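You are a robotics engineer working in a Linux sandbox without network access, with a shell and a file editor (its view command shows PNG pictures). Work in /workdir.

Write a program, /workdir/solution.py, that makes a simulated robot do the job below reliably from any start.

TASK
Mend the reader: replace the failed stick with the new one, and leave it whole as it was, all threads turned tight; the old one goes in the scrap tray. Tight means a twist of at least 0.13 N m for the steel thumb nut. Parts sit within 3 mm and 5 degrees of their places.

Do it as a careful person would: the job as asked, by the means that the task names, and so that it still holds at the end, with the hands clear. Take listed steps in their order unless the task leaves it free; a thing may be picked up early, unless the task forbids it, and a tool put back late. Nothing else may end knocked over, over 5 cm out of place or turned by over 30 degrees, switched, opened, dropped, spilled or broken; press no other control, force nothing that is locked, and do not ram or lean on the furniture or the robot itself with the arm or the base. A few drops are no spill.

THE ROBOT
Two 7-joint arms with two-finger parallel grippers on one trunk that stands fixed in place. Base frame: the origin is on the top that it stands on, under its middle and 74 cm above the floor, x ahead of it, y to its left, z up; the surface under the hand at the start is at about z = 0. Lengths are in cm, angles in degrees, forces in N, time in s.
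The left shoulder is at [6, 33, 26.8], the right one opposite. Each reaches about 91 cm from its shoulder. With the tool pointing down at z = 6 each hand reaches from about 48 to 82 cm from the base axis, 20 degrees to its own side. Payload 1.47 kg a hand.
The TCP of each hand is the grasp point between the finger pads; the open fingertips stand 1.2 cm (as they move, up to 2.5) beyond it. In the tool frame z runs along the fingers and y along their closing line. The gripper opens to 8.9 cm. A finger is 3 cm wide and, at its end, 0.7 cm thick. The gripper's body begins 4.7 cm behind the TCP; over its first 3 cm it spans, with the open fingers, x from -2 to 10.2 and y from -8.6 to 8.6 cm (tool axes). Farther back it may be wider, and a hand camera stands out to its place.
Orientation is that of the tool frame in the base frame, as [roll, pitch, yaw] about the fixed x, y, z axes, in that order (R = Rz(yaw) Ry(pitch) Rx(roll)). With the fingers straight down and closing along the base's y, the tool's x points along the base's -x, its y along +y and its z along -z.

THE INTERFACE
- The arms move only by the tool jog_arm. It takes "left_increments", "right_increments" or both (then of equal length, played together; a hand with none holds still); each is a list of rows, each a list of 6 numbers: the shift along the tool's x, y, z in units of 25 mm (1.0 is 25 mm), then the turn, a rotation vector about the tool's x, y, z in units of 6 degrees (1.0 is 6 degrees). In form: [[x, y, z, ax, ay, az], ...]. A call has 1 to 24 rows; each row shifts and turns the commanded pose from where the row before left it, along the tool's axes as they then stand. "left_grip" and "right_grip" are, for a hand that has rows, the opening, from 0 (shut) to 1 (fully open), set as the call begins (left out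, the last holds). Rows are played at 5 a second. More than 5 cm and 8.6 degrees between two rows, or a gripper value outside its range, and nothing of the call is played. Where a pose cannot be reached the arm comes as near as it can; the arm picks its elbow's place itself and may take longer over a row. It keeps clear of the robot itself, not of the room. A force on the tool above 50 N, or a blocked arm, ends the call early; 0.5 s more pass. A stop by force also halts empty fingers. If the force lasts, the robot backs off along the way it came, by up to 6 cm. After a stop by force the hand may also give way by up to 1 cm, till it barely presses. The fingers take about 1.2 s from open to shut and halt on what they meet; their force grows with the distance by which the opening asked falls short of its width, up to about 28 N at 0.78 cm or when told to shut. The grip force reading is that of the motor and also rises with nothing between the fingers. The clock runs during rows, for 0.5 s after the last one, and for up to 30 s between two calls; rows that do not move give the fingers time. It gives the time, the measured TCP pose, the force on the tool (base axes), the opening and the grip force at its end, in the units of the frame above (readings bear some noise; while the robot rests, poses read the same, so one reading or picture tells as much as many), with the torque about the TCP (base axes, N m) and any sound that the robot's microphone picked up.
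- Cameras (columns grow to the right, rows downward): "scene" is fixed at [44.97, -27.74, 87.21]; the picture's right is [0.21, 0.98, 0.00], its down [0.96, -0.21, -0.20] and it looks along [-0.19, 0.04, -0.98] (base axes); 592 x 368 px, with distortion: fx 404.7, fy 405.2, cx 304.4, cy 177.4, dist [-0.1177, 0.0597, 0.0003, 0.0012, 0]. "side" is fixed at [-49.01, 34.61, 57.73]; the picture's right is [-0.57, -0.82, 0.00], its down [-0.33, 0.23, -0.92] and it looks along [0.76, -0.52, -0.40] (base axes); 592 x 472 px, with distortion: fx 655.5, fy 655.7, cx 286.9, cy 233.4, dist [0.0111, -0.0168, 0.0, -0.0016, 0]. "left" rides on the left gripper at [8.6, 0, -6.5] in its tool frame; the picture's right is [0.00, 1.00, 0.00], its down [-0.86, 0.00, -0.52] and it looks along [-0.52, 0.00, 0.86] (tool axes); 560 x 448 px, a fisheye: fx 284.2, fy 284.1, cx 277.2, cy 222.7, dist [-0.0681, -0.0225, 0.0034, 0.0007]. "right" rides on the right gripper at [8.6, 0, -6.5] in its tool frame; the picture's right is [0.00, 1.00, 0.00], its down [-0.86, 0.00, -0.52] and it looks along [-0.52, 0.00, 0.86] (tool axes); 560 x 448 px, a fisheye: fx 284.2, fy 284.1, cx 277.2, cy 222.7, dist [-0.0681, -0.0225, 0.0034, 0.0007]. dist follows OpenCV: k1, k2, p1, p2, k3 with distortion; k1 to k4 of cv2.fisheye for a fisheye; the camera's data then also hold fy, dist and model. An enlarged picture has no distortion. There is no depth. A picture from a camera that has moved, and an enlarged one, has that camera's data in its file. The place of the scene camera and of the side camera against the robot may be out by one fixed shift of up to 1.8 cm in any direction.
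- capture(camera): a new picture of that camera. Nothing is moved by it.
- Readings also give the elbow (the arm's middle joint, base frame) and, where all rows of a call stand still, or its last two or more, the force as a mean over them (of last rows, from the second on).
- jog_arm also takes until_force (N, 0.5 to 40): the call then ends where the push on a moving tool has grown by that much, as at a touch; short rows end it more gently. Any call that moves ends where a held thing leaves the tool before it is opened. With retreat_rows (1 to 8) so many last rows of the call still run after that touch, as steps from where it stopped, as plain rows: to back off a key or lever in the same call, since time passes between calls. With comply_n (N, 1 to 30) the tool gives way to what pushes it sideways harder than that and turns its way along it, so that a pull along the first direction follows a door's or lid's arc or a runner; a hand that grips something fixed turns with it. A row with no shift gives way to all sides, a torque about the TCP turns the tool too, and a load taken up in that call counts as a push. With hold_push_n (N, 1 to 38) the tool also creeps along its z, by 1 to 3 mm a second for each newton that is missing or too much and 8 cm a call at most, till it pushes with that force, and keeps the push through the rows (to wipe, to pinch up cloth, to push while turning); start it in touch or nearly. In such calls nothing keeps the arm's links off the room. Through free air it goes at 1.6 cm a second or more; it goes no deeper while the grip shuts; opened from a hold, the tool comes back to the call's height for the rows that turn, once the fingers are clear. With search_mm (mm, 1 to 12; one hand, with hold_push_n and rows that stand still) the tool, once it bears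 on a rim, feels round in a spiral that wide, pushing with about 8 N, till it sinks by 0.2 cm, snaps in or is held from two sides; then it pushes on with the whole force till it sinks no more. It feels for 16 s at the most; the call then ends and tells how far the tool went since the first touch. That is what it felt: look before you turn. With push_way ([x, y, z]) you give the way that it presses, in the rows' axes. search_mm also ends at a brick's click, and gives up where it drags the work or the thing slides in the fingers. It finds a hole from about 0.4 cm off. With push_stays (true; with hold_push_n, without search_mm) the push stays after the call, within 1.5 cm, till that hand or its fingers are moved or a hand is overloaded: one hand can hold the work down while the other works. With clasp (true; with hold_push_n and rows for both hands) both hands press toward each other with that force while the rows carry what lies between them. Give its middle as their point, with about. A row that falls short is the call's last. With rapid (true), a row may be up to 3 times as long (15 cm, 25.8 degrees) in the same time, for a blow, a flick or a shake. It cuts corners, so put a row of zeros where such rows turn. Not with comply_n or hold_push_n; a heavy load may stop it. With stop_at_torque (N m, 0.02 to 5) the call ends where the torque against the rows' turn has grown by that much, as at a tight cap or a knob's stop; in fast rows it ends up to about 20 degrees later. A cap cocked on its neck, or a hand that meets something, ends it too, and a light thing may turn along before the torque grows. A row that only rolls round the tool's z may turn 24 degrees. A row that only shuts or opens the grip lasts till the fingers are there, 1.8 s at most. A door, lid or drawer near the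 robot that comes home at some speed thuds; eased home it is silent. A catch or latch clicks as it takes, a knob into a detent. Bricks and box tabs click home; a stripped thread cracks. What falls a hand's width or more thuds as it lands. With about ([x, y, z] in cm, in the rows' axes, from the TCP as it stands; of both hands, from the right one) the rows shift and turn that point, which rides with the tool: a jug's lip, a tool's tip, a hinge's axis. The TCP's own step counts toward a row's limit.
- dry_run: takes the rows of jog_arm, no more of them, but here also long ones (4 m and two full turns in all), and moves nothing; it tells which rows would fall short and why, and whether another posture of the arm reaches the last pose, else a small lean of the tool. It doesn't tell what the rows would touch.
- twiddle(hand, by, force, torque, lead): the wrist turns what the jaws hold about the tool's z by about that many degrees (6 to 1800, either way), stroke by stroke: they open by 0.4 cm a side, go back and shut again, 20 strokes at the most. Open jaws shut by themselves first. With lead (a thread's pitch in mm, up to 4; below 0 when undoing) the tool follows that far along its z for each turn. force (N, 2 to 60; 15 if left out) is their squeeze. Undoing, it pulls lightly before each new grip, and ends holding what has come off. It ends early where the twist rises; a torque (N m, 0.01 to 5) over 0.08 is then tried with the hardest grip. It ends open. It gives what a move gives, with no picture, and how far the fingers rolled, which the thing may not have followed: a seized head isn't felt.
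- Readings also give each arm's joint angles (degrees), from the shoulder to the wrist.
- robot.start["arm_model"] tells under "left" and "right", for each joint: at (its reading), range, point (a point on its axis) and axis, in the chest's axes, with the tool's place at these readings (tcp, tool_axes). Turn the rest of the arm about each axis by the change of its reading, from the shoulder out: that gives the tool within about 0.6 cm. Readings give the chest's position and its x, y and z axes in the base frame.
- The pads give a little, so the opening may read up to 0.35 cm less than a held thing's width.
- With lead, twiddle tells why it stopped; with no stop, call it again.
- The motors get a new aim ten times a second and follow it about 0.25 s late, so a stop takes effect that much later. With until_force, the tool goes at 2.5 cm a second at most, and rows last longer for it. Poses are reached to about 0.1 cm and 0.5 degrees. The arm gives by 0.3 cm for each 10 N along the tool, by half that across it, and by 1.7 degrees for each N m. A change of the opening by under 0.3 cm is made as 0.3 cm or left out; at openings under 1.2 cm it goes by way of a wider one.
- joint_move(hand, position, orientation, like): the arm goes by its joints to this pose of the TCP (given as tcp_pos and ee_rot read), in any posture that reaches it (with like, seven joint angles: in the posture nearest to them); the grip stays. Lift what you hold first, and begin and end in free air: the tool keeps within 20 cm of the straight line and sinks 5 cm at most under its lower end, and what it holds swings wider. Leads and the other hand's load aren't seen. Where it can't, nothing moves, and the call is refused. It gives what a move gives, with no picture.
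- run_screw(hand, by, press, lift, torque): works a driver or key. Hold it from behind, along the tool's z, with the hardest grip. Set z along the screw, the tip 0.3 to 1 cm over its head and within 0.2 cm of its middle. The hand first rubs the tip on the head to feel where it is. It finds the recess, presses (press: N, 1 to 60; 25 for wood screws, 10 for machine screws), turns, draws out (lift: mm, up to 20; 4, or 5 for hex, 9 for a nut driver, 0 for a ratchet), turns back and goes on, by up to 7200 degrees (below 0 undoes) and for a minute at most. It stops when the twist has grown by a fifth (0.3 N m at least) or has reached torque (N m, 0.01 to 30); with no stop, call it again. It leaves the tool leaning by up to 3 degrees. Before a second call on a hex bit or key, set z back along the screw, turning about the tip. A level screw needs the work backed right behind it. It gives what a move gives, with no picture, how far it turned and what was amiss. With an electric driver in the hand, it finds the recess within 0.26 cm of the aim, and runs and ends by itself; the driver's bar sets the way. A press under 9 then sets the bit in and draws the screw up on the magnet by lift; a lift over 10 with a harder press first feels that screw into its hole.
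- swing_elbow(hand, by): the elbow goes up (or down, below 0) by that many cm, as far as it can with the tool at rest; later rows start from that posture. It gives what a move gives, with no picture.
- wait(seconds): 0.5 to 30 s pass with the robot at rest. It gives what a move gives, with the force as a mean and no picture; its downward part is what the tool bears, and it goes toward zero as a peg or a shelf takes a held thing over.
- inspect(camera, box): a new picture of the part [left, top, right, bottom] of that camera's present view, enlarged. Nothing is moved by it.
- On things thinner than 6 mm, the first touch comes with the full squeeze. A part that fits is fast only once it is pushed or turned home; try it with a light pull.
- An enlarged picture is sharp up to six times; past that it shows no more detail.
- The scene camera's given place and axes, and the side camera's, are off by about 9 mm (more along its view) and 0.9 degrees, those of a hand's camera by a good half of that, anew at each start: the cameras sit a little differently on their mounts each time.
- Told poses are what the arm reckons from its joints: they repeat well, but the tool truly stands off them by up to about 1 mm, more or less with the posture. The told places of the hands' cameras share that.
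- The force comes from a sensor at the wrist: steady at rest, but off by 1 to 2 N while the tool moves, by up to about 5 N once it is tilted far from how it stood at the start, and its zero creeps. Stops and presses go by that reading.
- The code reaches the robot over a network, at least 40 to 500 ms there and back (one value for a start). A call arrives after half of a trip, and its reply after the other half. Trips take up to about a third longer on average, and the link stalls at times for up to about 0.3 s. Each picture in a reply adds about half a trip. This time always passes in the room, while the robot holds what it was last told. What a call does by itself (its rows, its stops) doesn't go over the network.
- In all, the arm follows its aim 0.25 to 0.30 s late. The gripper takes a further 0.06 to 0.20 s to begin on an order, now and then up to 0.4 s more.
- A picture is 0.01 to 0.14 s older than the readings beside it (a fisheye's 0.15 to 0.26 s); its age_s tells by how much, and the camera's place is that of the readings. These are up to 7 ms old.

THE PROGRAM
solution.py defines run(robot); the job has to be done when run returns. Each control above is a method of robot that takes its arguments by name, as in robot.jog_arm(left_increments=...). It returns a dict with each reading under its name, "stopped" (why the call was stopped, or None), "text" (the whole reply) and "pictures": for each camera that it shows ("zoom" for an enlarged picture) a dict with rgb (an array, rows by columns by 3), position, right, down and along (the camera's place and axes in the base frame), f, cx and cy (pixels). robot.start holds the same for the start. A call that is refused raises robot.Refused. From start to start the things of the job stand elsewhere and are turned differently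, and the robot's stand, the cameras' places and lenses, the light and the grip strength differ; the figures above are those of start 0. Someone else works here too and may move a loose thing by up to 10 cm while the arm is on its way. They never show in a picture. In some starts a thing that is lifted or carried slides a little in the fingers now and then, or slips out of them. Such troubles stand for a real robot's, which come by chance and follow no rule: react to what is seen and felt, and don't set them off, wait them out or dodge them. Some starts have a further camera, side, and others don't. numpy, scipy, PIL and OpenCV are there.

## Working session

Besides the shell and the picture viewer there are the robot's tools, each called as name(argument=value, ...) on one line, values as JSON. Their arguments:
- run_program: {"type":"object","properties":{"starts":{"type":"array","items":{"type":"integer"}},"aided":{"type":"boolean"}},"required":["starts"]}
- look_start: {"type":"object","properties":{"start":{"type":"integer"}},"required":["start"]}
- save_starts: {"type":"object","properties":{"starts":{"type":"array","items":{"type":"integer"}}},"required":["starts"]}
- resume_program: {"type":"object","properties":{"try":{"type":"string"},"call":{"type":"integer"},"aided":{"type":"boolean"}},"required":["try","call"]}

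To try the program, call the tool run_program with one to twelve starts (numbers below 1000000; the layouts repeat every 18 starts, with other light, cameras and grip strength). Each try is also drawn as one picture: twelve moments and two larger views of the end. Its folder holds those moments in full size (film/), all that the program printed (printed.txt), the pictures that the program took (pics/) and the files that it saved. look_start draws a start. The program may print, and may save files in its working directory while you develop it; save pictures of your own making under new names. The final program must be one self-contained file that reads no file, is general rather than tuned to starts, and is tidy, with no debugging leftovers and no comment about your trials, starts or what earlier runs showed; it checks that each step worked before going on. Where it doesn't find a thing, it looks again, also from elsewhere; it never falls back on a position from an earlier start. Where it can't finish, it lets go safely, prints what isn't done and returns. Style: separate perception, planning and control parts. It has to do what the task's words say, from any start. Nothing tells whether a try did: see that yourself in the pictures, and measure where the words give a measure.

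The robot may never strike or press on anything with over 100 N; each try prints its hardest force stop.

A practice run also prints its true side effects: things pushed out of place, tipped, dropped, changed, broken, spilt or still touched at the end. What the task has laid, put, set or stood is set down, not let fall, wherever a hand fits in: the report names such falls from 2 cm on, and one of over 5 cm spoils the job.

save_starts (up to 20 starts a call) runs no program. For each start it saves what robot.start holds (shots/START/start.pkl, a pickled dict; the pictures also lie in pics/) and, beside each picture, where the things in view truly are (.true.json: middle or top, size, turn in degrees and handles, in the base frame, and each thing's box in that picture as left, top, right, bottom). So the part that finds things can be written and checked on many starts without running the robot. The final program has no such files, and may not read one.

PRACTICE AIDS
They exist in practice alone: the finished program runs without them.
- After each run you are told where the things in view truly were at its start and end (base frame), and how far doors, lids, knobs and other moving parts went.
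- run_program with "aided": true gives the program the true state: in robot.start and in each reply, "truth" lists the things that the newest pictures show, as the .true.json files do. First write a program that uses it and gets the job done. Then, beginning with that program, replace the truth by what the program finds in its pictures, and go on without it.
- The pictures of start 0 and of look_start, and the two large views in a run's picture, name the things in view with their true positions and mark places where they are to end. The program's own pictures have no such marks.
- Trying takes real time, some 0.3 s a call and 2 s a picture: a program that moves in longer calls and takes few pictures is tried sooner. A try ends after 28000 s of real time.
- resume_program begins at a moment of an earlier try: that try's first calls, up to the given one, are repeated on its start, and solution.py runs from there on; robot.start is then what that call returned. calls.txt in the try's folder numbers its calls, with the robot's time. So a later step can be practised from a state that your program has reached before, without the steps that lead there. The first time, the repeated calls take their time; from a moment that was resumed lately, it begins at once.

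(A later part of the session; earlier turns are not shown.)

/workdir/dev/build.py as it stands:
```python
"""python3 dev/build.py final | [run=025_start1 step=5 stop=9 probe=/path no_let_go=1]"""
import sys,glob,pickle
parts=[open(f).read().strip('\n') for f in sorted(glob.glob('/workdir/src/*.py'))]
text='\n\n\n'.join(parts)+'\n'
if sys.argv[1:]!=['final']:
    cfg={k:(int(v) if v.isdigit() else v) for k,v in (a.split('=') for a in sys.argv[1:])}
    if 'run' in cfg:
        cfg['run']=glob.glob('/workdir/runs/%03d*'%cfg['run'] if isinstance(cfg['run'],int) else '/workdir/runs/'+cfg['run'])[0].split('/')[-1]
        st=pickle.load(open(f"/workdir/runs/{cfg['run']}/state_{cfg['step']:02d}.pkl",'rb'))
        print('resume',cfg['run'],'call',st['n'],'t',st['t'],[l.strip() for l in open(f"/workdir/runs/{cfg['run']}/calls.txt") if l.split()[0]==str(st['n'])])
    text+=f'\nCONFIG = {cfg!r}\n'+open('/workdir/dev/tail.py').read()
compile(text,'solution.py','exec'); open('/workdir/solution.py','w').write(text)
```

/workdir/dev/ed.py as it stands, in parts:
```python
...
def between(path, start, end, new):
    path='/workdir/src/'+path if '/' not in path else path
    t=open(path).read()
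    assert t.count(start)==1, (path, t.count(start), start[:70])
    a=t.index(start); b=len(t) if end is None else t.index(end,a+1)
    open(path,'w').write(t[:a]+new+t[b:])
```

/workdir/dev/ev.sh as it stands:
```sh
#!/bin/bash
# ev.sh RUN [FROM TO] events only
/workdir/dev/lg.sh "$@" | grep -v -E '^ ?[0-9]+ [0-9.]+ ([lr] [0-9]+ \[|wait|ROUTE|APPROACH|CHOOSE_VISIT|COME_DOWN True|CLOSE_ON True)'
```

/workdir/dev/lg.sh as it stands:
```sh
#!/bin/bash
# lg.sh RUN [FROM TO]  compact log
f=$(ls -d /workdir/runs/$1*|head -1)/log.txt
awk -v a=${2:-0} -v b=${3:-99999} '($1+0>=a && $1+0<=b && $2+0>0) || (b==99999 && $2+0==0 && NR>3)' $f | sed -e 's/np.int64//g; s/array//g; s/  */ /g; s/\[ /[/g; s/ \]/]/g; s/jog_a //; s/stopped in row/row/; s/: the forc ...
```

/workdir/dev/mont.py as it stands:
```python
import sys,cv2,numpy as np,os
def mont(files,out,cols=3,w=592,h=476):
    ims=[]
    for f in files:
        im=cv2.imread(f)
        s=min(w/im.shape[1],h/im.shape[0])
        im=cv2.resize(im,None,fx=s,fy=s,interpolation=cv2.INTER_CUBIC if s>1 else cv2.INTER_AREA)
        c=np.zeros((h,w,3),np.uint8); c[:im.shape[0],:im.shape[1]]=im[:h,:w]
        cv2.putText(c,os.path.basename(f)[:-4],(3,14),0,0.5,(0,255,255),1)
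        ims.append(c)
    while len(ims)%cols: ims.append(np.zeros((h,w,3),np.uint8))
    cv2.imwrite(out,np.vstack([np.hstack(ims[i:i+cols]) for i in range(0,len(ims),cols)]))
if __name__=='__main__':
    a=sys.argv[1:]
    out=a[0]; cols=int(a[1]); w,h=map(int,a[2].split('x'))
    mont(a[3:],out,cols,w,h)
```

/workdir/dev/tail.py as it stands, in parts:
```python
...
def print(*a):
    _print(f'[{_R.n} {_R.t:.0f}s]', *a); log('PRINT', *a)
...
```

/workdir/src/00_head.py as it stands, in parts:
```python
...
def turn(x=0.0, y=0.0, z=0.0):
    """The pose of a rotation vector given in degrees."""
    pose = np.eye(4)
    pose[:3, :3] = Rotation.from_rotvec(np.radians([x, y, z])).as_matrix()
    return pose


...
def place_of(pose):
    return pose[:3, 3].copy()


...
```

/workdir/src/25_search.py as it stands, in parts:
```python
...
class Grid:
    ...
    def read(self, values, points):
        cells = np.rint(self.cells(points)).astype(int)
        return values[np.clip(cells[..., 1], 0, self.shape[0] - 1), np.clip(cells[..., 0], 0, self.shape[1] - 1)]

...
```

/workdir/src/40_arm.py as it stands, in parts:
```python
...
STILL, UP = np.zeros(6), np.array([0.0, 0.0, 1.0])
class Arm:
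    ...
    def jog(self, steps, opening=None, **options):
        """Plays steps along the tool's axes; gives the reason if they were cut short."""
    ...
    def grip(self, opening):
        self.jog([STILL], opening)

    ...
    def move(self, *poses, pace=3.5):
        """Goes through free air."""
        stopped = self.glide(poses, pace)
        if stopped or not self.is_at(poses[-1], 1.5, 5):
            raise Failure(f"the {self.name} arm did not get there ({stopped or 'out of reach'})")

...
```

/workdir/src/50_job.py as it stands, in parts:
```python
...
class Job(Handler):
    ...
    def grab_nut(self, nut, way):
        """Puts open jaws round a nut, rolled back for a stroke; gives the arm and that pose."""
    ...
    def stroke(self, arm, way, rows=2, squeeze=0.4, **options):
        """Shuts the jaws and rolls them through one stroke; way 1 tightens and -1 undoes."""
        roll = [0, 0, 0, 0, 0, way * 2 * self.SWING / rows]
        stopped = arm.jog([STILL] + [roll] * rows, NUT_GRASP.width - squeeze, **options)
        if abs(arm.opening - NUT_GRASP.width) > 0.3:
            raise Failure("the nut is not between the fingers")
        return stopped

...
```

```bash
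cd /workdir; ls runs/031_start21/pics | tail -100 | head -30; python3 dev/mont.py dev/m.png 3 560x448 runs/031_start21/o_0502.jpg runs/031_start21/o_0507.jpg runs/031_start21/o_0518.jpg runs/031_start23/o_0461.jpg runs/031_start20/o_0458.jpg runs/031_start20/o_0475.jpg; dev/ev.sh 031_start23 25 57 | cut -c1-200;  dev/lg.sh 031_start23 353 377 | cut -c1-200
```

```text
561_zoom.json
561_zoom.png
562_zoom.json
562_zoom.png
564_left.json
564_left.png
565_zoom.json
565_zoom.png
566_zoom.json
566_zoom.png
567_zoom.json
567_zoom.png
570_scene.json
570_scene.png
571_zoom.json
571_zoom.png
572_zoom.json
572_zoom.png
573_zoom.json
573_zoom.png
576_left.json
576_left.png
577_zoom.json
577_zoom.png
578_zoom.json
578_zoom.png
579_zoom.json
579_zoom.png
583_left.json
583_left.png
 25 50.7 joint r 1 [0 0 0 0 0 0] -> [-22.54, -49.48, 34.01] [179.8, 0.0, -150.1] F [0.0, -0.1, -0.2] T [0.01, -0.01, 0.0] w 8.89 q [-146 -29 -3 126 -2 83 2] 
 26 56.6 joint l 1 [0 0 0 0 0 0] -> [20.93, -3.75, 33.96] [180.0, 0.0, -127.9] F [-0.2, 0.0, -0.3] T [0.01, -0.05, -0.01] w 8.89 q [68 -16 0 115 0 81 -60] 
 29 59.6 RATE reader left 0.91 [21.43 -3.63 0.4] yaw 70.2 moved [-0.12 -0.01 0.4 0.09 0.11 2.21] ERR [0.44 0.08 0.35] yaw 0.2 tilt 0
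 39 76.0 MOUNT 5 [0.35 -0.53 0.22 -0.14 -0.08 0.11] miss 0.23 [21.02 -3.71 0] 70.0 ERR [0.01 0 -0.05] yaw -0.0 tilt 0
 41 86.6 joint l 1 [0 0 0 0 0 0] -> [-22.57, 49.46, 34.0] [179.9, -0.1, 150.2] F [-0.1, -0.2, -0.2] T [0.05, -0.03, -0.01] w 8.89 q [-147 -29 -2 126 -1 83 1] 
 43 86.6 RATE reader None 0.78 [21.38 -4.44 0] yaw 70.2 moved [-0.23 -0.05 0 0 0 2.16] ERR [0.38 -0.74 -0.05] yaw 0.2 tilt 0
 45 86.6 RATE tray None 0.99 [34.7 -22.02 0] yaw 31.4 moved [-0.21 0.23 0 0 0 -0.59] 
 47 86.6 RATE new stick None 0.00 [54.74 -35.05 0] yaw 90.4 moved [-0.26 0.25 0 0 0 2.36] ERR [32.85 -5.83 0] yaw 24.4 tilt 90
 48 86.6 RATE new stick None 0.00 [69.81 -3.3 0] yaw -72.9 moved [-0.09 0.04 0 0 0 -0.93] ERR [47.83 26.47 0] yaw 41.1 tilt 90
 49 86.6 RATE new stick None 0.00 [69.12 -1.15 0] yaw 108.2 moved [-0.18 -0.06 0 0 0 -3.79] ERR [47.31 28.08 0] yaw 42.2 tilt 90
 53 101.1 RATE new stick left 0.61 [23.32 68.18 0] yaw 89.8 moved [0.03 0.1 0 0 0 1.83] ERR [1.42 97.4 0] yaw 23.8 tilt 90
 54 101.1 RATE new stick left 0.53 [26.71 66.61 0] yaw -90.1 moved [-1.76 0.66 0 0 0 -178.12] ERR [4.81 96.39 0] yaw 23.9 tilt 90
 55 101.1 RATE new stick left 0.23 [22.63 73.39 0] yaw 117.8 moved [-0.67 -0.17 0 0 0 5.75] ERR [0.86 102.64 0] yaw 51.8 tilt 90
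 56 101.1 ===== 1 undo the first nut
 353 628.2 r 9 [0.66 0 0.86 0.06 -0.03 0.03] force=4 -> [20.12, -6.5, 5.11] [179.7, 35.9, -40.0] F [-0.1, -1.3, 1.6] T [0.06, -0.01, -0.07] w 0.0 STOP row 8 (right hand) touch
 354 629.5 r 3 [0.17 0.04 0.22 0 0 0] -> [20.14, -6.49, 5.1] [179.7, 36.0, -40.0] F [-2.4, -3.1, 10.9] T [0.02, 0.06, -0.09] w 0.0 
 355 630.7 r 3 [0.16 0.1 0.2 0 0 0] -> [20.14, -6.5, 5.09] [179.9, 36.1, -39.9] F [-2.3, -2.7, 15.9] T [0.05, 0.1, -0.07] w 0.0 
 356 632.0 r 3 [0.15 0.14 0.19 0 0 0] -> [20.14, -6.51, 5.09] [-179.9, 36.3, -39.8] F [-4.9, -2.0, 25.0] T [0.04, 0.2, -0.1] w 0.0 
 357 633.2 r 3 [-0.03 0.18 0.05 0 0 0] -> [20.13, -6.52, 5.09] [-179.6, 36.1, -39.6] F [-1.7, -0.7, 22.7] T [0.09, 0.07, -0.06] w 0.0 
 358 634.4 r 3 [0.04 0.1 0.07 0 0 0] -> [20.13, -6.53, 5.09] [-179.4, 36.3, -39.5] F [-2.1, 1.1, 25.0] T [0.12, 0.14, -0.05] w 0.0 
 359 635.7 r 3 [-0.03 0.07 0.05 0 0 0] -> [20.12, -6.53, 5.09] [-179.3, 36.1, -39.4] F [-0.9, 0.5, 24.5] T [0.14, 0.06, -0.05] w 0.0 
 360 636.9 r 3 [0.01 0.06 0.04 0 0 0] -> [20.12, -6.54, 5.09] [-179.1, 36.2, -39.3] F [-1.1, 2.8, 23.5] T [0.21, 0.02, -0.08] w 0.0 
 361 638.2 r 3 [-0.01 0.02 0.08 0 0 0] -> [20.12, -6.54, 5.09] [-179.0, 36.1, -39.3] F [0.0, 1.9, 26.2] T [0.18, 0.04, -0.04] w 0.0 
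 362 638.2 RATE reader left 0.95 [21.02 -3.67 -0.02] yaw -109.9 moved [0.01 0 -0.02 0.08 0.02 0.03] ERR [0.02 0.03 -0.07] yaw 0.1 tilt 0
 363 640.8 l 8 [-0.04 0.03 3.11 -0.06 0.02 0.04] force=6 -> [23.0, 1.8, 7.03] [179.9, 15.0, 70.2] F [-0.1, 0.2, -0.1] T [0.01, 0.0, 0.02] w 2.59 
 364 643.0 l 8 [0.01 0 2.43 0.02 0 0.05] force=5 -> [22.75, 1.19, 4.6] [179.9, 14.9, 70.2] F [-0.1, 0.1, -0.3] T [0.01, 0.01, 0.02] w 2.59 
 364 643.0 COME_DOWN True
 365 644.4 l 1 [0 0 0 0 0 0] grip=0.47 -> [22.77, 1.21, 4.58] [-179.9, 14.9, 70.2] F [-2.8, 0.7, 0.2] T [0.03, 0.05, -0.01] w 1.47 
 365 644.4 CLOSE_ON True
 366 645.7 l 3 [-0.04 0 -0.14 0 0 0] -> [22.76, 1.21, 4.58] [-179.9, 14.9, 70.2] F [-2.4, -0.9, -5.6] T [0.06, 0.03, 0.0] w 1.47 
 367 646.9 l 3 [-0.04 0 -0.14 0 0 0] -> [22.75, 1.21, 4.58] [179.9, 14.8, 70.2] F [0.5, -0.8, -10.0] T [0.08, -0.04, 0.01] w 1.47 
 368 648.2 l 3 [-0.04 0 -0.14 0 0 0] -> [22.75, 1.2, 4.61] [179.9, 14.7, 70.3] F [1.2, -1.1, -15.5] T [0.14, -0.07, 0.01] w 1.47 
 369 649.4 l 3 [-0.04 0 -0.14 0 0 0] -> [22.76, 1.19, 4.65] [-180.0, 14.7, 70.2] F [-1.2, -0.5, -16.0] T [0.16, -0.06, 0.01] w 1.47 
 370 650.6 l 3 [-0.04 0 -0.14 0 0 0] -> [22.72, 1.15, 4.85] [179.9, 14.6, 70.2] F [1.5, -0.8, -18.2] T [0.19, -0.08, 0.03] w 1.47 
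 371 651.9 l 3 [-0.04 0 -0.14 0 0 0] -> [22.72, 1.14, 4.89] [-180.0, 14.6, 70.2] F [-0.7, -1.4, -18.2] T [0.23, -0.06, 0.01] w 1.47 
 372 653.1 l 3 [-0.04 0 -0.14 0 0 0] -> [22.74, 1.14, 4.98] [-180.0, 14.6, 70.2] F [-1.3, -2.5, -19.7] T [0.2, -0.07, 0.01] w 1.47 
 373 654.0 l 3 [-0.04 0 -0.14 0 0 0] -> [22.97, 0.93, 5.4] [179.8, 15.0, 70.3] F [0.0, 0.0, -0.4] T [0.03, 0.02, 0.01] w 1.47 HEARD pop, pop STOP row 2 (right hand): the force on the tool passed its l
 374 655.9 l 6 [-0.01 -0.28 -0.8 0.33 0.1 0.1] force=8 -> [22.68, 1.37, 6.06] [179.9, 14.9, 70.2] F [-0.2, -0.2, -0.2] T [0.06, -0.02, 0.02] w 1.47 HEARD snap 
 375 657.1 l 2 [0.15 -0.14 0.09 -0.2 0 0] -> [22.56, 1.44, 5.92] [179.9, 14.9, 70.2] F [-0.2, -0.1, 0.0] T [0.04, -0.01, 0.01] w 1.47 
 376 659.0 r 6 [-0.44 -0.68 -0.9 0.89 -0.2 -0.57] -> [20.62, -6.3, 6.04] [-178.1, 36.1, -38.9] F [0.3, -0.6, 0.7] T [0.04, 0.0, -0.03] w 0.0 
 377 661.0 r 7 [-0.37 -0.47 -8.89 0.66 -0.01 -0.32] -> [24.57, -9.39, 13.48] [-177.2, 36.2, -38.5] F [-0.1, -0.8, 1.3] T [0.03, -0.1, -0.07] w 0.0 q [34 -17 -5 154 38 61 44] 
 377 661.0 ROUTE ('right', ([-22.57, -49.51, 34.]), 'top 34.0 cost 8.8')
 377 661.0 APPROACH (([-150., -29., -0., 126., -0., 83., 0]), '0.0')
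 377 661.0 ROUTE ('right', ([24.57, -9.39, 34.]), 'top 34.0 cost 0.0')
```

View /workdir/dev/m.png

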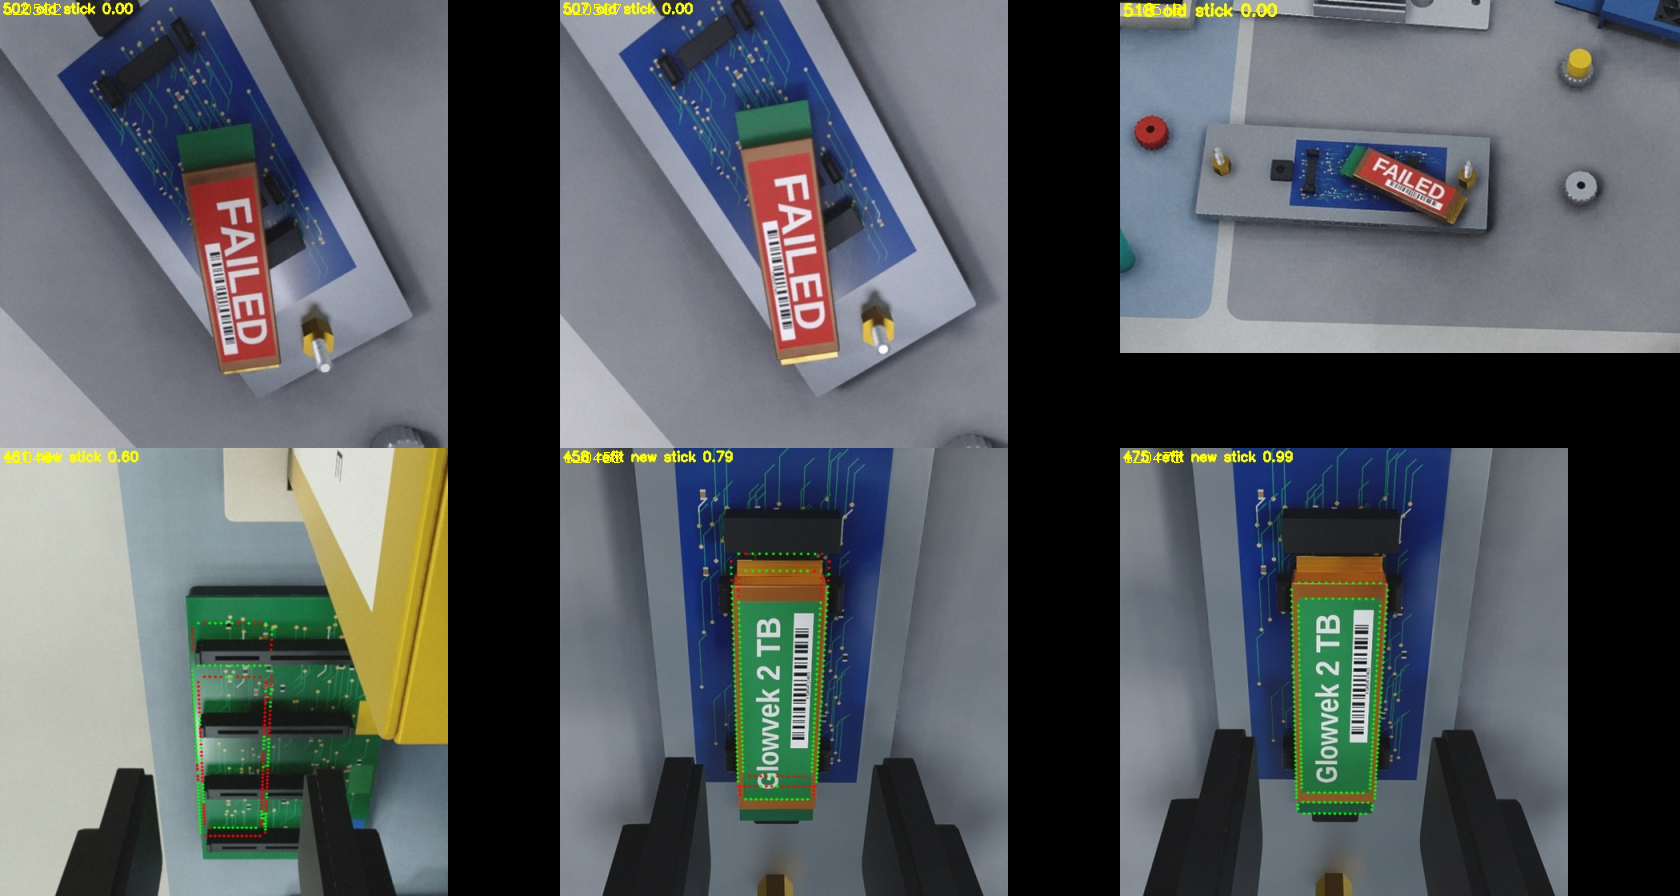

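```bash
cd /workdir; cat > dev/p_twist.py <<'E'
def go(job, robot):
    mode = int(os.getcwd().split('start')[-1]) % 4
    arm, start = job.grab_nut('first nut', -1)
    back = start @ turn(z=-47)
    def yaw():
        robot.capture(camera=arm.name)
        t = min([t for t in robot.truth if t['name'] == 'steel thumb nut'], key=lambda t: np.linalg.norm(np.array(t['centre']) - place_of(arm.pose)))
        r = [t['yaw'] for t in robot.truth if t['name'] == 'reader base']
        return t['yaw'], t['centre'][2], r
    def show(tag): print(tag, 'roll %.1f' % between(start, arm.pose)[5], 'Tz', arm.torque[2], 'w', arm.opening, 'nut', yaw(), arm.heard)
    def goto(p):
        arm.grip(2.8); arm.move(p, pace=1)
    def slow(way, n, step):
        arm.grip(1.1); show('grip')
        for k in range(n):
            arm.jog([[0, 0, 0, 0, 0, way * step]] + [STILL] * 3); show('slow %d' % way)
    def tw(**k):
        r = robot.twiddle(hand=arm.name, **k); arm.read(r); arm.aim = arm.pose
        print('TWIDDLE', k, r['text'].split('time_s')[0][:500].replace('\n', ' | '), r['stopped']); show('after')
    show('begin')
    if mode == 0:
        slow(-1, 15, 3); goto(start); job.stroke(arm, -1); show('undone'); goto(back)
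        slow(1, 15, 3); goto(back); slow(1, 15, 3); goto(back); slow(1, 15, 3)
        for k in range(4):
            goto(back); job.stroke(arm, 1, 12, 1.0); show('full stroke')
        goto(start); slow(-1, 15, 3)
    if mode == 1:
        for T in (.13, .16, .2, .25, .3, .35, .4, .5, .7):
            for k in range(2):
                goto(back); s = job.stroke(arm, 1, 12, 1.0, stop_at_torque=T); show(f'T {T} {bool(s)}')
        for T in (.1, .13, .16, .2, .25, .3, .35, .4, .5):
            goto(start); s = job.stroke(arm, -1, 12, 1.0, stop_at_torque=T); show(f'undo T {T} {bool(s)}')
    if mode == 2:
        job.stroke(arm, -1); show('undone'); goto(start); job.stroke(arm, -1); show('undone')
        for T in (.13, .13, .13, .13, .16, .2, .25, .3, .4, .6):
            goto(back); tw(by=40, torque=T, lead=1.0)
    if mode == 3:
        job.stroke(arm, -1); show('undone'); goto(start); job.stroke(arm, -1); show('undone')
        for k in range(7):
            goto(back); job.stroke(arm, 1); show('soft fast stroke')
        for k in range(3):
            goto(back); job.stroke(arm, 1, 2, 1.0); show('hard fast stroke')
        goto(start); slow(-1, 15, 3)
    raise SystemExit
go(job, robot)
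E
python3 dev/build.py probe=/workdir/dev/p_twist.py probe_step=1
```

```text
(no output)
```

run_program(starts=[20,21,22,19], aided=true)

```text
start 20: the program ran to its end; ended at 340 s after 243 calls; force stops 0; side effects: nvme nut1 is still touched; picture: runs/032_start20/film.png
truly, at the start (base frame, cm): reader base middle [29.4, -1.4, 2.0], turned -131.0 degrees; heat sink middle [29.4, -1.4, 3.1], turned -131.0 degrees; fan hood middle [29.4, -1.4, 3.8], turned -131.0 degrees; new stick middle [13.7, -14.3, 0.4], turned 26.0 degrees; steel thumb nut middle [34.6, 4.6, 3.5], turned -131.0 degrees; steel thumb nut middle [24.2, -7.5, 3.5], turned -131.0 degrees; scrap tray top [30.0, -23.3, 0.4], turned -90.0 degrees; reader leaflet middle [59.4, -4.2, 13.3], turned -83.0 degrees; side panel middle [42.1, 26.7, 5.8], turned -90.0 degrees; side panel middle [38.5, 26.7, 5.8], turned -90.0 degrees; side panel holder middle [40.0, 26.7, 0.8], turned -90.0 degrees; red thumb nut middle [28.5, 18.2, 0.6], turned -90.0 degrees; red thumb nut middle [28.5, 23.7, 0.6], turned -90.0 degrees; scrap tray middle [30.0, -23.3, 1.1], turned -90.0 degrees; backup cell middle [19.5, 19.2, 2.5], turned -90.0 degrees; red thumb nut middle [28.5, 29.2, 0.6], turned -90.0 degrees
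truly, at the end (base frame, cm): reader base middle [29.3, -1.5, 2.0], turned -131.0 degrees; heat sink middle [29.2, -1.5, 3.1], turned -131.0 degrees; fan hood middle [29.2, -1.5, 3.8], turned -131.0 degrees; new stick middle [13.7, -14.3, 0.4], turned 26.0 degrees; steel thumb nut middle [34.5, 4.6, 3.5], turned -135.0 degrees; steel thumb nut middle [24.1, -7.6, 3.5], turned -129.0 degrees; scrap tray top [30.0, -23.3, 0.4], turned -90.0 degrees; scrap tray middle [30.0, -23.3, 1.1], turned -90.0 degrees; red thumb nut middle [28.5, 18.2, 0.6], turned -90.0 degrees; backup cell middle [19.5, 19.2, 2.5], turned -90.0 degrees; red thumb nut middle [28.5, 23.7, 0.6], turned -90.0 degrees; case fan middle [20.5, 25.7, 2.9], turned -90.0 degrees; reader leaflet middle [59.4, -4.2, 13.3], turned -83.0 degrees; dust filter middle [20.5, 29.1, 4.0], turned -90.0 degrees; side panel middle [38.5, 26.7, 5.8], turned -90.0 degrees; red thumb nut middle [28.5, 29.2, 0.6], turned -90.0 degrees
 w 2.21 nut (-143.0, 3.5, [-131.0]) None
[173 249s] slow 1 roll -31.8 Tz 0.05 w 2.16 nut (-143.0, 3.5, [-131.0]) None
[175 251s] slow 1 roll -28.8 Tz 0.03 w 2.16 nut (-143.0, 3.5, [-131.0]) None
[177 253s] slow 1 roll -26.2 Tz 0.18 w 2.11 nut (-143.0, 3.5, [-131.0]) None
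[179 255s] slow 1 roll -23.3 Tz 0.23 w 2.16 nut (-144.0, 3.5, [-131.0]) None
[181 257s] slow 1 roll -20.1 Tz 0.17 w 2.16 nut (-144.0, 3.5, [-131.0]) None
[183 259s] slow 1 roll -17.2 Tz 0.15 w 2.16 nut (-144.0, 3.5, [-131.0]) None
[185 262s] slow 1 roll -14.1 Tz 0.15 w 2.21 nut (-144.0, 3.5, [-131.0]) None
[187 264s] slow 1 roll -11.2 Tz 0.22 w 2.21 nut (-144.0, 3.5, [-131.0]) None
[189 266s] slow 1 roll -8.0 Tz 0.12 w 2.21 nut (-144.0, 3.5, [-131.0]) None
[191 268s] slow 1 roll -5.0 Tz 0.12 w 2.21 nut (-144.0, 3.5, [-131.0]) None
[193 270s] slow 1 roll -1.9 Tz 0.03 w 2.16 nut (-144.0, 3.5, [-131.0]) None
[197 278s] full stroke roll -0.0 Tz -0.01 w 2.16 nut (-144.0, 3.5, [-131.0]) None
[201 286s] full stroke roll 0.1 Tz 0.07 w 2.16 nut (-144.0, 3.5, [-131.0]) None
[205 294s] full stroke roll 0.3 Tz 0.04 w 2.16 nut (-145.0, 3.5, [-131.0]) None
[209 302s] full stroke roll -0.2 Tz 0.08 w 2.16 nut (-145.0, 3.5, [-131.0]) None
[213 307s] grip roll 0.4 Tz -0.01 w 2.16 nut (-145.0, 3.5, [-131.0]) None
[215 309s] slow -1 roll -2.2 Tz -0.13 w 2.16 nut (-144.0, 3.5, [-131.0]) None
[217 311s] slow -1 roll -5.5 Tz -0.12 w 2.21 nut (-144.0, 3.5, [-131.0]) None
[219 314s] slow -1 roll -8.7 Tz -0.12 w 2.21 nut (-144.0, 3.5, [-131.0]) None
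[221 316s] slow -1 roll -11.6 Tz -0.15 w 2.21 nut (-144.0, 3.5, [-131.0]) None
[223 318s] slow -1 roll -14.6 Tz -0.08 w 2.21 nut (-144.0, 3.5, [-131.0]) None
[225 320s] slow -1 roll -17.7 Tz -0.06 w 2.16 nut (-144.0, 3.5, [-131.0]) None
[227 322s] slow -1 roll -20.6 Tz 0.04 w 2.16 nut (-144.0, 3.5, [-131.0]) None
[229 324s] slow -1 roll -23.7 Tz -0.14 w 2.11 nut (-144.0, 3.5, [-131.0]) None
[231 326s] slow -1 roll -26.5 Tz -0.12 w 2.11 nut (-144.0, 3.5, [-131.0]) None
[233 328s] slow -1 roll -29.5 Tz -0.14 w 2.16 nut (-144.0, 3.5, [-131.0]) None
[235 330s] slow -1 roll -32.3 Tz -0.26 w 2.16 nut (-142.0, 3.5, [-131.0]) None
[237 333s] slow -1 roll -35.7 Tz -0.14 w 2.16 nut (-138.0, 3.5, [-131.0]) None
[239 335s] slow -1 roll -38.6 Tz -0.12 w 2.16 nut (-135.0, 3.5, [-131.0]) None
[241 337s] slow -1 roll -41.8 Tz -0.1 w 2.16 nut (-132.0, 3.5, [-131.0]) None
[243 339s] slow -1 roll -44.7 Tz -0.07 w 2.16 nut (-129.0, 3.5, [-131.0]) None
END calls 243 sim 339 real 531 cpu 14

start 21: the program ran to its end; ended at 264 s after 164 calls; force stops 0; side effects: nvme nut1 is still touched; picture: runs/032_start21/film.png
truly, at the start (base frame, cm): reader base middle [25.8, 5.0, 2.0], turned -93.0 degrees; heat sink middle [25.8, 5.0, 3.1], turned -93.0 degrees; fan hood middle [25.8, 5.0, 3.8], turned -93.0 degrees; new stick middle [22.4, -21.6, 0.4], turned 33.0 degrees; retaining plug middle [26.0, 9.2, 1.8], turned -93.0 degrees; steel thumb nut middle [26.2, 13.0, 3.5], turned -93.0 degrees; steel thumb nut middle [25.4, -3.0, 3.5], turned -93.0 degrees; failed stick middle [25.8, 4.7, 1.8], turned -3.0 degrees; scrap tray top [10.8, -18.5, 0.4], turned -55.0 degrees; side panel middle [42.1, 26.7, 5.8], turned -90.0 degrees; side panel middle [38.5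, 26.7, 5.8], turned -90.0 degrees; reader leaflet middle [59.9, 3.1, 13.3], turned -86.0 degrees; side panel holder middle [40.0, 26.7, 0.8], turned -90.0 degrees; red thumb nut middle [28.5, 18.2, 0.6], turned -90.0 degrees; red thumb nut middle [28.5, 23.7, 0.6], turned -90.0 degrees; red thumb nut middle [28.5, 29.2, 0.6], turned -90.0 degrees
truly, at the end (base frame, cm): reader base middle [25.7, 5.0, 2.0], turned -93.0 degrees; heat sink middle [25.7, 5.0, 3.1], turned -93.0 degrees; fan hood middle [25.7, 5.0, 3.8], turned -93.0 degrees; new stick middle [22.4, -21.6, 0.4], turned 33.0 degrees; retaining plug middle [26.0, 9.2, 1.8], turned -93.0 degrees; steel thumb nut middle [26.2, 13.0, 3.5], turned -93.0 degrees; steel thumb nut middle [25.3, -3.0, 3.5], turned 36.0 degrees; failed stick middle [25.7, 4.7, 1.8], turned -3.0 degrees; scrap tray top [10.8, -18.5, 0.4], turned -55.0 degrees; scrap tray middle [10.8, -18.5, 1.1], turned -55.0 degrees; red thumb nut middle [28.5, 18.2, 0.6], turned -90.0 degrees; backup cell middle [19.5, 19.2, 2.5], turned -90.0 degrees; red thumb nut middle [28.5, 23.7, 0.6], turned -90.0 degrees; case fan middle [20.5, 25.7, 2.9], turned -90.0 degrees; dust filter middle [20.5, 29.1, 4.0], turned -90.0 degrees; side panel middle [38.5, 26.7, 5.8], turned -90.0 degrees
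== 0 [0 0s] find the reader, the new stick and the tray
== 1 [49 82s] undo the first nut
[56 102s] begin roll -0.0 Tz 0.0 w 3.19 nut (-93.0, 3.5, [-93.0]) None
[60 108s] T 0.13 True roll -40.5 Tz -0.1 w 2.13 nut (-92.0, 3.5, [-93.0]) None
[64 112s] T 0.13 True roll -41.6 Tz -0.11 w 2.13 nut (-92.0, 3.5, [-93.0]) None
[68 116s] T 0.16 True roll -38.9 Tz -0.1 w 2.13 nut (-94.0, 3.5, [-93.0]) None
[72 120s] T 0.16 True roll -39.4 Tz -0.16 w 2.13 nut (-93.0, 3.5, [-93.0]) None
[76 125s] T 0.2 True roll -35.6 Tz -0.19 w 2.13 nut (-96.0, 3.5, [-93.0]) None
[80 130s] T 0.2 True roll -35.3 Tz -0.18 w 2.13 nut (-96.0, 3.5, [-93.0]) None
[84 135s] T 0.25 True roll -30.7 Tz -0.15 w 2.13 nut (-100.0, 3.5, [-93.0]) None
[88 141s] T 0.25 True roll -29.0 Tz -0.15 w 2.13 nut (-101.0, 3.5, [-93.0]) None
[92 148s] T 0.3 True roll -24.3 Tz -0.1 w 2.16 nut (-104.0, 3.5, [-93.0]) None
[96 153s] T 0.3 True roll -23.9 Tz -0.1 w 2.16 nut (-104.0, 3.5, [-93.0]) None
[100 161s] T 0.35 False roll -0.1 Tz 0.03 w 2.16 nut (-106.0, 3.5, [-93.0]) None
[104 170s] T 0.35 False roll -0.1 Tz 0.0 w 2.16 nut (-106.0, 3.5, [-93.0]) None
[108 178s] T 0.4 False roll 0.2 Tz 0.03 w 2.16 nut (-106.0, 3.5, [-93.0]) None
[112 186s] T 0.4 False roll -0.2 Tz 0.01 w 2.16 nut (-107.0, 3.5, [-93.0]) None
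[116 194s] T 0.5 False roll -0.0 Tz 0.06 w 2.16 nut (-107.0, 3.5, [-93.0]) None
[120 202s] T 0.5 False roll 0.2 Tz 0.09 w 2.16 nut (-107.0, 3.5, [-93.0]) None
[124 210s] T 0.7 False roll 0.2 Tz 0.08 w 2.16 nut (-107.0, 3.5, [-93.0]) None
[128 217s] T 0.7 False roll -0.0 Tz 0.03 w 2.16 nut (-107.0, 3.5, [-93.0]) None
[132 221s] undo T 0.1 True roll -0.0 Tz 0.09 w 2.16 nut (-107.0, 3.5, [-93.0]) None
[136 225s] undo T 0.13 True roll -0.4 Tz 0.04 w 2.16 nut (-107.0, 3.5, [-93.0]) None
[140 229s] undo T 0.16 True roll -0.2 Tz 0.06 w 2.16 nut (-107.0, 3.5, [-93.0]) None
[144 233s] undo T 0.2 True roll -0.1 Tz 0.06 w 2.16 nut (-107.0, 3.5, [-93.0]) None
[148 237s] undo T 0.25 True roll -1.0 Tz 0.07 w 2.16 nut (-107.0, 3.5, [-93.0]) None
[152 243s] undo T 0.3 True roll -28.6 Tz 0.13 w 2.13 nut (-104.0, 3.5, [-93.0]) None
[156 250s] undo T 0.35 False roll -46.9 Tz -0.01 w 2.16 nut (-58.0, 3.5, [-93.0]) None
[160 257s] undo T 0.4 False roll -47.0 Tz -0.01 w 2.21 nut (-11.0, 3.5, [-93.0]) None
[164 264s] undo T 0.5 False roll -47.0 Tz -0.02 w 2.13 nut (36.0, 3.5, [-93.0]) None
END calls 164 sim 264 real 331 cpu 14

start 22: the program ran to its end; ended at 275 s after 105 calls; force stops 0; side effects: none; picture: runs/032_start22/film.png
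truly, at the start (base frame, cm): reader base middle [30.1, 5.2, 2.0], turned -92.0 degrees; heat sink middle [30.1, 5.2, 3.1], turned -92.0 degrees; fan hood middle [30.1, 5.2, 3.8], turned -92.0 degrees; new stick middle [12.5, -11.9, 0.4], turned -13.0 degrees; steel thumb nut middle [30.3, 13.2, 3.5], turned -92.0 degrees; steel thumb nut middle [29.8, -2.8, 3.5], turned -92.0 degrees; scrap tray top [30.2, -12.1, 0.4], turned 2.0 degrees; side panel middle [42.1, 26.7, 5.8], turned -90.0 degrees; side panel middle [38.5, 26.7, 5.8], turned -90.0 degrees; side panel holder middle [40.0, 26.7, 0.8], turned -90.0 degrees; reader leaflet middle [56.2, -15.0, 13.3], turned -85.0 degrees; scrap tray middle [30.2, -12.1, 1.1], turned 2.0 degrees; red thumb nut middle [28.5, 23.7, 0.6], turned -90.0 degrees; red thumb nut middle [28.5, 18.2, 0.6], turned -90.0 degrees; red thumb nut middle [28.5, 29.2, 0.6], turned -90.0 degrees; red thumb nut middle [28.5, 34.7, 0.6], turned -90.0 degrees
truly, at the end (base frame, cm): reader base middle [30.1, 5.2, 2.0], turned -92.0 degrees; heat sink middle [30.1, 5.2, 3.1], turned -92.0 degrees; fan hood middle [30.1, 5.2, 3.8], turned -92.0 degrees; new stick middle [12.5, -11.9, 0.4], turned -13.0 degrees; steel thumb nut middle [30.4, 13.2, 3.5], turned -92.0 degrees; steel thumb nut middle [29.8, -2.8, 3.5], turned -105.0 degrees; scrap tray top [30.2, -12.1, 0.4], turned 2.0 degrees; scrap tray middle [30.2, -12.1, 1.1], turned 2.0 degrees; red thumb nut middle [28.5, 18.2, 0.6], turned -90.0 degrees; backup cell middle [19.5, 19.2, 2.5], turned -90.0 degrees; red thumb nut middle [28.5, 23.7, 0.6], turned -90.0 degrees; reader leaflet middle [56.2, -15.0, 13.3], turned -85.0 degrees; case fan middle [20.5, 25.7, 2.9], turned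 -90.0 degrees; side panel middle [38.5, 26.7, 5.8], turned -90.0 degrees; side panel holder middle [40.0, 26.7, 0.8], turned -90.0 degrees; side panel middle [42.1, 26.7, 5.8], turned -90.0 degrees
== 0 [0 0s] find the reader, the new stick and the tray
== 1 [52 100s] undo the first nut
[59 124s] begin roll -0.2 Tz 0.01 w 3.16 nut (-92.0, 3.5, [-92.0]) None
[61 127s] undone roll -47.1 Tz 0.04 w 2.11 nut (-54.0, 3.5, [-92.0]) None
[65 134s] undone roll -46.7 Tz 0.02 w 2.2 nut (-7.0, 3.5, [-92.0]) None
[68 144s] TWIDDLE {'by': 40, 'torque': 0.13, 'lead': 1.0}  None
[69 144s] after roll -7.1 Tz 0.01 w 3.28 nut (-47.0, 3.5, [-92.0]) None
[72 154s] TWIDDLE {'by': 40, 'torque': 0.13, 'lead': 1.0}  None
[73 154s] after roll -7.0 Tz 0.02 w 3.28 nut (-87.0, 3.5, [-92.0]) None
[76 171s] TWIDDLE {'by': 40, 'torque': 0.13, 'lead': 1.0}  the twist at the wrist rose to the torque asked for
[77 171s] after roll -38.0 Tz 0.01 w 3.23 nut (-93.0, 3.5, [-92.0]) None
[80 187s] TWIDDLE {'by': 40, 'torque': 0.13, 'lead': 1.0}  the twist at the wrist rose to the torque asked for
[81 187s] after roll -42.8 Tz 0.01 w 3.36 nut (-89.0, 3.5, [-92.0]) None
[84 202s] TWIDDLE {'by': 40, 'torque': 0.16, 'lead': 1.0}  the twist at the wrist rose to the torque asked for
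[85 202s] after roll -37.6 Tz 0.01 w 3.23 nut (-93.0, 3.5, [-92.0]) None
[88 218s] TWIDDLE {'by': 40, 'torque': 0.2, 'lead': 1.0}  the twist at the wrist rose to the torque asked for
[89 218s] after roll -27.1 Tz 0.0 w 3.36 nut (-103.0, 3.5, [-92.0]) None
[92 236s] TWIDDLE {'by': 40, 'torque': 0.25, 'lead': 1.0}  the twist at the wrist rose to the torque asked for
[93 236s] after roll -25.5 Tz 0.01 w 3.36 nut (-104.0, 3.5, [-92.0]) None
[96 253s] TWIDDLE {'by': 40, 'torque': 0.3, 'lead': 1.0}  the twist at the wrist rose to the torque asked for
[97 253s] after roll -21.9 Tz -0.01 w 3.36 nut (-105.0, 3.5, [-92.0]) None
[100 263s] TWIDDLE {'by': 40, 'torque': 0.4, 'lead': 1.0}  None
[101 263s] after roll -7.0 Tz 0.0 w 3.28 nut (-105.0, 3.5, [-92.0]) None
[104 274s] TWIDDLE {'by': 40, 'torque': 0.6, 'lead': 1.0}  None
[105 274s] after roll -7.1 Tz 0.0 w 3.28 nut (-105.0, 3.5, [-92.0]) None
END calls 105 sim 274 real 301 cpu 14

start 19: the program ran to its end; ended at 230 s after 161 calls; force stops 0; side effects: nvme nut1 is still touched; picture: runs/032_start19/film.png
truly, at the start (base frame, cm): reader base middle [32.9, -3.1, 2.0], turned -117.0 degrees; heat sink middle [32.9, -3.1, 3.1], turned -117.0 degrees; fan hood middle [32.9, -3.1, 3.8], turned -117.0 degrees; new stick middle [20.9, -22.6, 0.4], turned -9.0 degrees; steel thumb nut middle [36.5, 4.0, 3.5], turned -117.0 degrees; steel thumb nut middle [29.2, -10.2, 3.5], turned -117.0 degrees; scrap tray top [30.0, -23.3, 0.4], turned -90.0 degrees; side panel middle [42.1, 26.7, 5.8], turned -90.0 degrees; side panel middle [38.5, 26.7, 5.8], turned -90.0 degrees; side panel holder middle [40.0, 26.7, 0.8], turned -90.0 degrees; red thumb nut middle [28.5, 18.2, 0.6], turned -90.0 degrees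; reader leaflet middle [61.6, -15.6, 13.3], turned -91.0 degrees; red thumb nut middle [28.5, 23.7, 0.6], turned -90.0 degrees; scrap tray middle [30.0, -23.3, 1.1], turned -90.0 degrees; backup cell middle [19.5, 19.2, 2.5], turned -90.0 degrees; red thumb nut middle [28.5, 29.2, 0.6], turned -90.0 degrees
truly, at the end (base frame, cm): reader base middle [32.9, -3.1, 2.0], turned -117.0 degrees; heat sink middle [32.9, -3.1, 3.1], turned -117.0 degrees; fan hood middle [32.9, -3.1, 3.8], turned -117.0 degrees; new stick middle [20.9, -22.6, 0.4], turned -9.0 degrees; steel thumb nut middle [36.5, 4.0, 3.5], turned -117.0 degrees; steel thumb nut middle [29.2, -10.2, 3.5], turned -132.0 degrees; scrap tray top [30.0, -23.3, 0.4], turned -90.0 degrees; scrap tray middle [30.0, -23.3, 1.1], turned -90.0 degrees; red thumb nut middle [28.5, 18.2, 0.6], turned -90.0 degrees; backup cell middle [19.5, 19.2, 2.5], turned -90.0 degrees; reader leaflet middle [61.6, -15.6, 13.3], turned -91.0 degrees; side panel middle [38.5, 26.7, 5.8], turned -90.0 degrees; side panel holder middle [40.0, 26.7, 0.8], turned -90.0 degrees; side panel middle [42.1, 26.7, 5.8], turned -90.0 degrees; red thumb nut middle [28.5, 29.2, 0.6], turned -90.0 degrees; dust filter middle [20.5, 29.1, 4.0], turned -90.0 degrees
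== 0 [0 0s] find the reader, the new stick and the tray
== 1 [73 125s] undo the first nut
[81 144s] begin roll 0.0 Tz 0.0 w 3.19 nut (-117.0, 3.5, [-117.0]) None
[83 146s] undone roll -47.0 Tz 0.02 w 2.11 nut (-80.0, 3.5, [-117.0]) None
[87 152s] undone roll -47.2 Tz 0.0 w 2.2 nut (-32.0, 3.5, [-117.0]) None
[91 156s] soft fast stroke roll 0.3 Tz 0.03 w 2.2 nut (-80.0, 3.5, [-117.0]) None
[95 162s] soft fast stroke roll 0.0 Tz 0.18 w 2.17 nut (-123.0, 3.5, [-117.0]) None
[99 167s] soft fast stroke roll 0.1 Tz 0.14 w 2.17 nut (-123.0, 3.5, [-117.0]) None
[103 172s] soft fast stroke roll -0.2 Tz 0.14 w 2.17 nut (-123.0, 3.5, [-117.0]) None
[107 177s] soft fast stroke roll 0.1 Tz 0.13 w 2.17 nut (-123.0, 3.5, [-117.0]) None
[111 182s] soft fast stroke roll -0.4 Tz 0.13 w 2.11 nut (-123.0, 3.5, [-117.0]) None
[115 188s] soft fast stroke roll -0.1 Tz 0.0 w 2.11 nut (-125.0, 3.5, [-117.0]) None
[119 193s] hard fast stroke roll -0.1 Tz 0.11 w 2.17 nut (-133.0, 3.5, [-117.0]) None
[123 198s] hard fast stroke roll 0.0 Tz 0.06 w 2.17 nut (-133.0, 3.5, [-117.0]) None
[127 203s] hard fast stroke roll 0.0 Tz 0.09 w 2.17 nut (-133.0, 3.5, [-117.0]) None
[131 207s] grip roll 0.1 Tz 0.0 w 2.17 nut (-133.0, 3.5, [-117.0]) None
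[133 208s] slow -1 roll -2.7 Tz -0.17 w 2.2 nut (-133.0, 3.5, [-117.0]) None
[135 210s] slow -1 roll -5.5 Tz -0.14 w 2.2 nut (-133.0, 3.5, [-117.0]) None
[137 212s] slow -1 roll -8.7 Tz -0.13 w 2.2 nut (-133.0, 3.5, [-117.0]) None
[139 213s] slow -1 roll -11.7 Tz -0.09 w 2.2 nut (-133.0, 3.5, [-117.0]) None
[141 215s] slow -1 roll -14.7 Tz -0.09 w 2.17 nut (-133.0, 3.5, [-117.0]) None
[143 216s] slow -1 roll -17.7 Tz -0.04 w 2.17 nut (-133.0, 3.5, [-117.0]) None
[145 218s] slow -1 roll -20.9 Tz -0.08 w 2.11 nut (-132.0, 3.5, [-117.0]) None
[147 219s] slow -1 roll -23.7 Tz -0.15 w 2.11 nut (-132.0, 3.5, [-117.0]) None
[149 221s] slow -1 roll -26.2 Tz -0.14 w 2.17 nut (-132.0, 3.5, [-117.0]) None
[151 222s] slow -1 roll -29.6 Tz -0.2 w 2.17 nut (-132.0, 3.5, [-117.0]) None
[153 224s] slow -1 roll -32.3 Tz -0.21 w 2.2 nut (-132.0, 3.5, [-117.0]) None
[155 225s] slow -1 roll -35.5 Tz -0.13 w 2.2 nut (-132.0, 3.5, [-117.0]) None
[157 227s] slow -1 roll -38.5 Tz -0.08 w 2.2 nut (-132.0, 3.5, [-117.0]) None
[159 228s] slow -1 roll -41.7 Tz -0.12 w 2.2 nut (-132.0, 3.5, [-117.0]) None
[161 230s] slow -1 roll -44.7 Tz -0.1 w 2.2 nut (-132.0, 3.5, [-117.0]) None
END calls 161 sim 230 real 277 cpu 18
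```

```bash
cd /workdir; cat dev/offline.py dev/views.py dev/t_search.py dev/t_views.py; ls runs/031_start23/pics | head -50; ls runs/031_start20/pics | wc -l
```

```text
import sys,pickle,time,glob
for f in sorted(glob.glob('/workdir/src/[0-3]*.py')): exec(compile(open(f).read(),f,'exec'))
sys.path.insert(0,'/workdir/dev'); from truth import things
np.set_printoptions(precision=2,suppress=True,linewidth=170)
def sheet(ims,cols,out='/workdir/dev/m.png'):
    h=max(i.shape[0] for i in ims); w=max(i.shape[1] for i in ims)
    ims=[np.pad(i,((0,h-i.shape[0]),(0,w-i.shape[1]),(0,0))) for i in ims]
    while len(ims)%cols: ims.append(np.zeros_like(ims[0]))
    cv2.imwrite(out,np.vstack([np.hstack(ims[i:i+cols]) for i in range(0,len(ims),cols)]))
def start(i): return pickle.load(open(f'/workdir/shots/{i}/start.pkl','rb'))
def true_world(i):
    T={t['name']:t for t in things(i)}; w=World()
    c=lambda n:T[n].get('centre',T[n].get('top'))[:2]
    w.put('reader',flat(*c('reader base'),0,T['reader base']['yaw']))
    for n in SEATS:
        if n!='new stick': w.put(n,SEATS[n],'reader')
    w.put('tray',flat(*c('scrap tray'),0,T['scrap tray']['yaw']))
    w.put('new stick',flat(*c('new stick'),0,T['new stick']['yaw']-90)@shift(0.28))
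    return w
def draw(view,shape,pose,k=1.6,name=''):
    o=Outline(view,shape,pose,3); im=cv2.resize(view.rgb[:,:,::-1],None,fx=k,fy=k,interpolation=cv2.INTER_CUBIC)
    if len(o.points):
        e,s=o.nearest_edges(np.zeros(len(o.points)),1.5)
        for p,ee,ss in zip(o.pixels,e,s):
            cv2.circle(im,tuple(int(v) for v in ((p+.5)*k-.5)*16),20,(0,255,0) if abs(ee)<1 and ss>.35 else (0,0,255),-1,cv2.LINE_AA,4)
    cv2.putText(im,name,(3,14),0,.5,(0,255,255),1)
    return im
exec(open('/workdir/dev/offline.py').read())
def load(path):
    d=pickle.load(open(path,'rb')); pic=dict(d['lens']); pic['rgb']=cv2.imdecode(d['png'],1)
    v=View(pic,d['pose'],[Solid(*s) for s in d['screens']],d['tool']); W=World(); W.places.update(d['places'])
    return d,v,W
exec(open('/workdir/dev/offline.py').read())
for i in map(int,sys.argv[1:]):
    s=start(i); W=true_world(i)
    p=s['pictures']['scene']; v=View(p,camera_pose(p)); out=[]; t0=time.time()
    for name in ('reader','tray','new stick'):
        sh=W.shape(name); C=search(v,sh,(32,-20),45); R=[identify(v,sh,c) for c in C]
        t=W.pose(name); d=[np.linalg.norm(place_of(f)[:2]-t[:2,3]) for _,f in R]
        out.append(name+' '+' '.join(f'{r:.2f}/{dd:.0f}' for (r,_),dd in zip(R,d))+f' yaw {wrap(yaw_of(R[0][1])-yaw_of(t)):.0f}')
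    print(i,' | '.join(out),round(time.time()-t0,1))
# re-run the saved rate/refit views through the present code
exec(open('/workdir/dev/views.py').read())
for p in sys.argv[1:]:
    d,v,W=load(p); name=d['name']; t=time.time()
    if d['kind']=='refit':
        shape=SHAPES[name]; oth=W.solids(without=[name]); r,pose=best_fit(v,shape,d['guess'],d['spans'],(0.03,0.03,0.03,0.3,0.3,0.3*bool(shape.repeat)),oth)
    else:
        shape=W.shape(name); oth=W.solids(without=[name,*W.riders(name)]); r,pose=identify(v,shape,d['guess'],oth,(0,0,0.15,0.3,0.3,0) if name=='reader' and d['tool'] is not None else np.zeros(6))
    if d['kind']=='refit' or 'stick' in name: print(p[-22:],d['kind'],name,W.parent(name) if name in W.places else '',f'{r:.2f} col {colour_match(v,shape,pose,oth):.2f}',between(d['result'],pose),f'{time.time()-t:.1f}s')
000_left.json
000_left.png
000_right.json
000_right.png
000_scene.json
000_scene.png
000_side.json
000_side.png
007_scene.json
007_scene.png
008_zoom.json
008_zoom.png
009_zoom.json
009_zoom.png
010_zoom.json
010_zoom.png
011_scene.json
011_scene.png
015_right.json
015_right.png
016_zoom.json
016_zoom.png
019_zoom.json
019_zoom.png
021_zoom.json
021_zoom.png
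024_zoom.json
024_zoom.png
026_zoom.json
026_zoom.png
029_zoom.json
029_zoom.png
036_left.json
036_left.png
037_zoom.json
037_zoom.png
040_zoom.json
040_zoom.png
042_zoom.json
042_zoom.png
045_zoom.json
045_zoom.png
047_zoom.json
047_zoom.png
050_zoom.json
050_zoom.png
054_scene.json
054_scene.png
055_zoom.json
055_zoom.png
278
```

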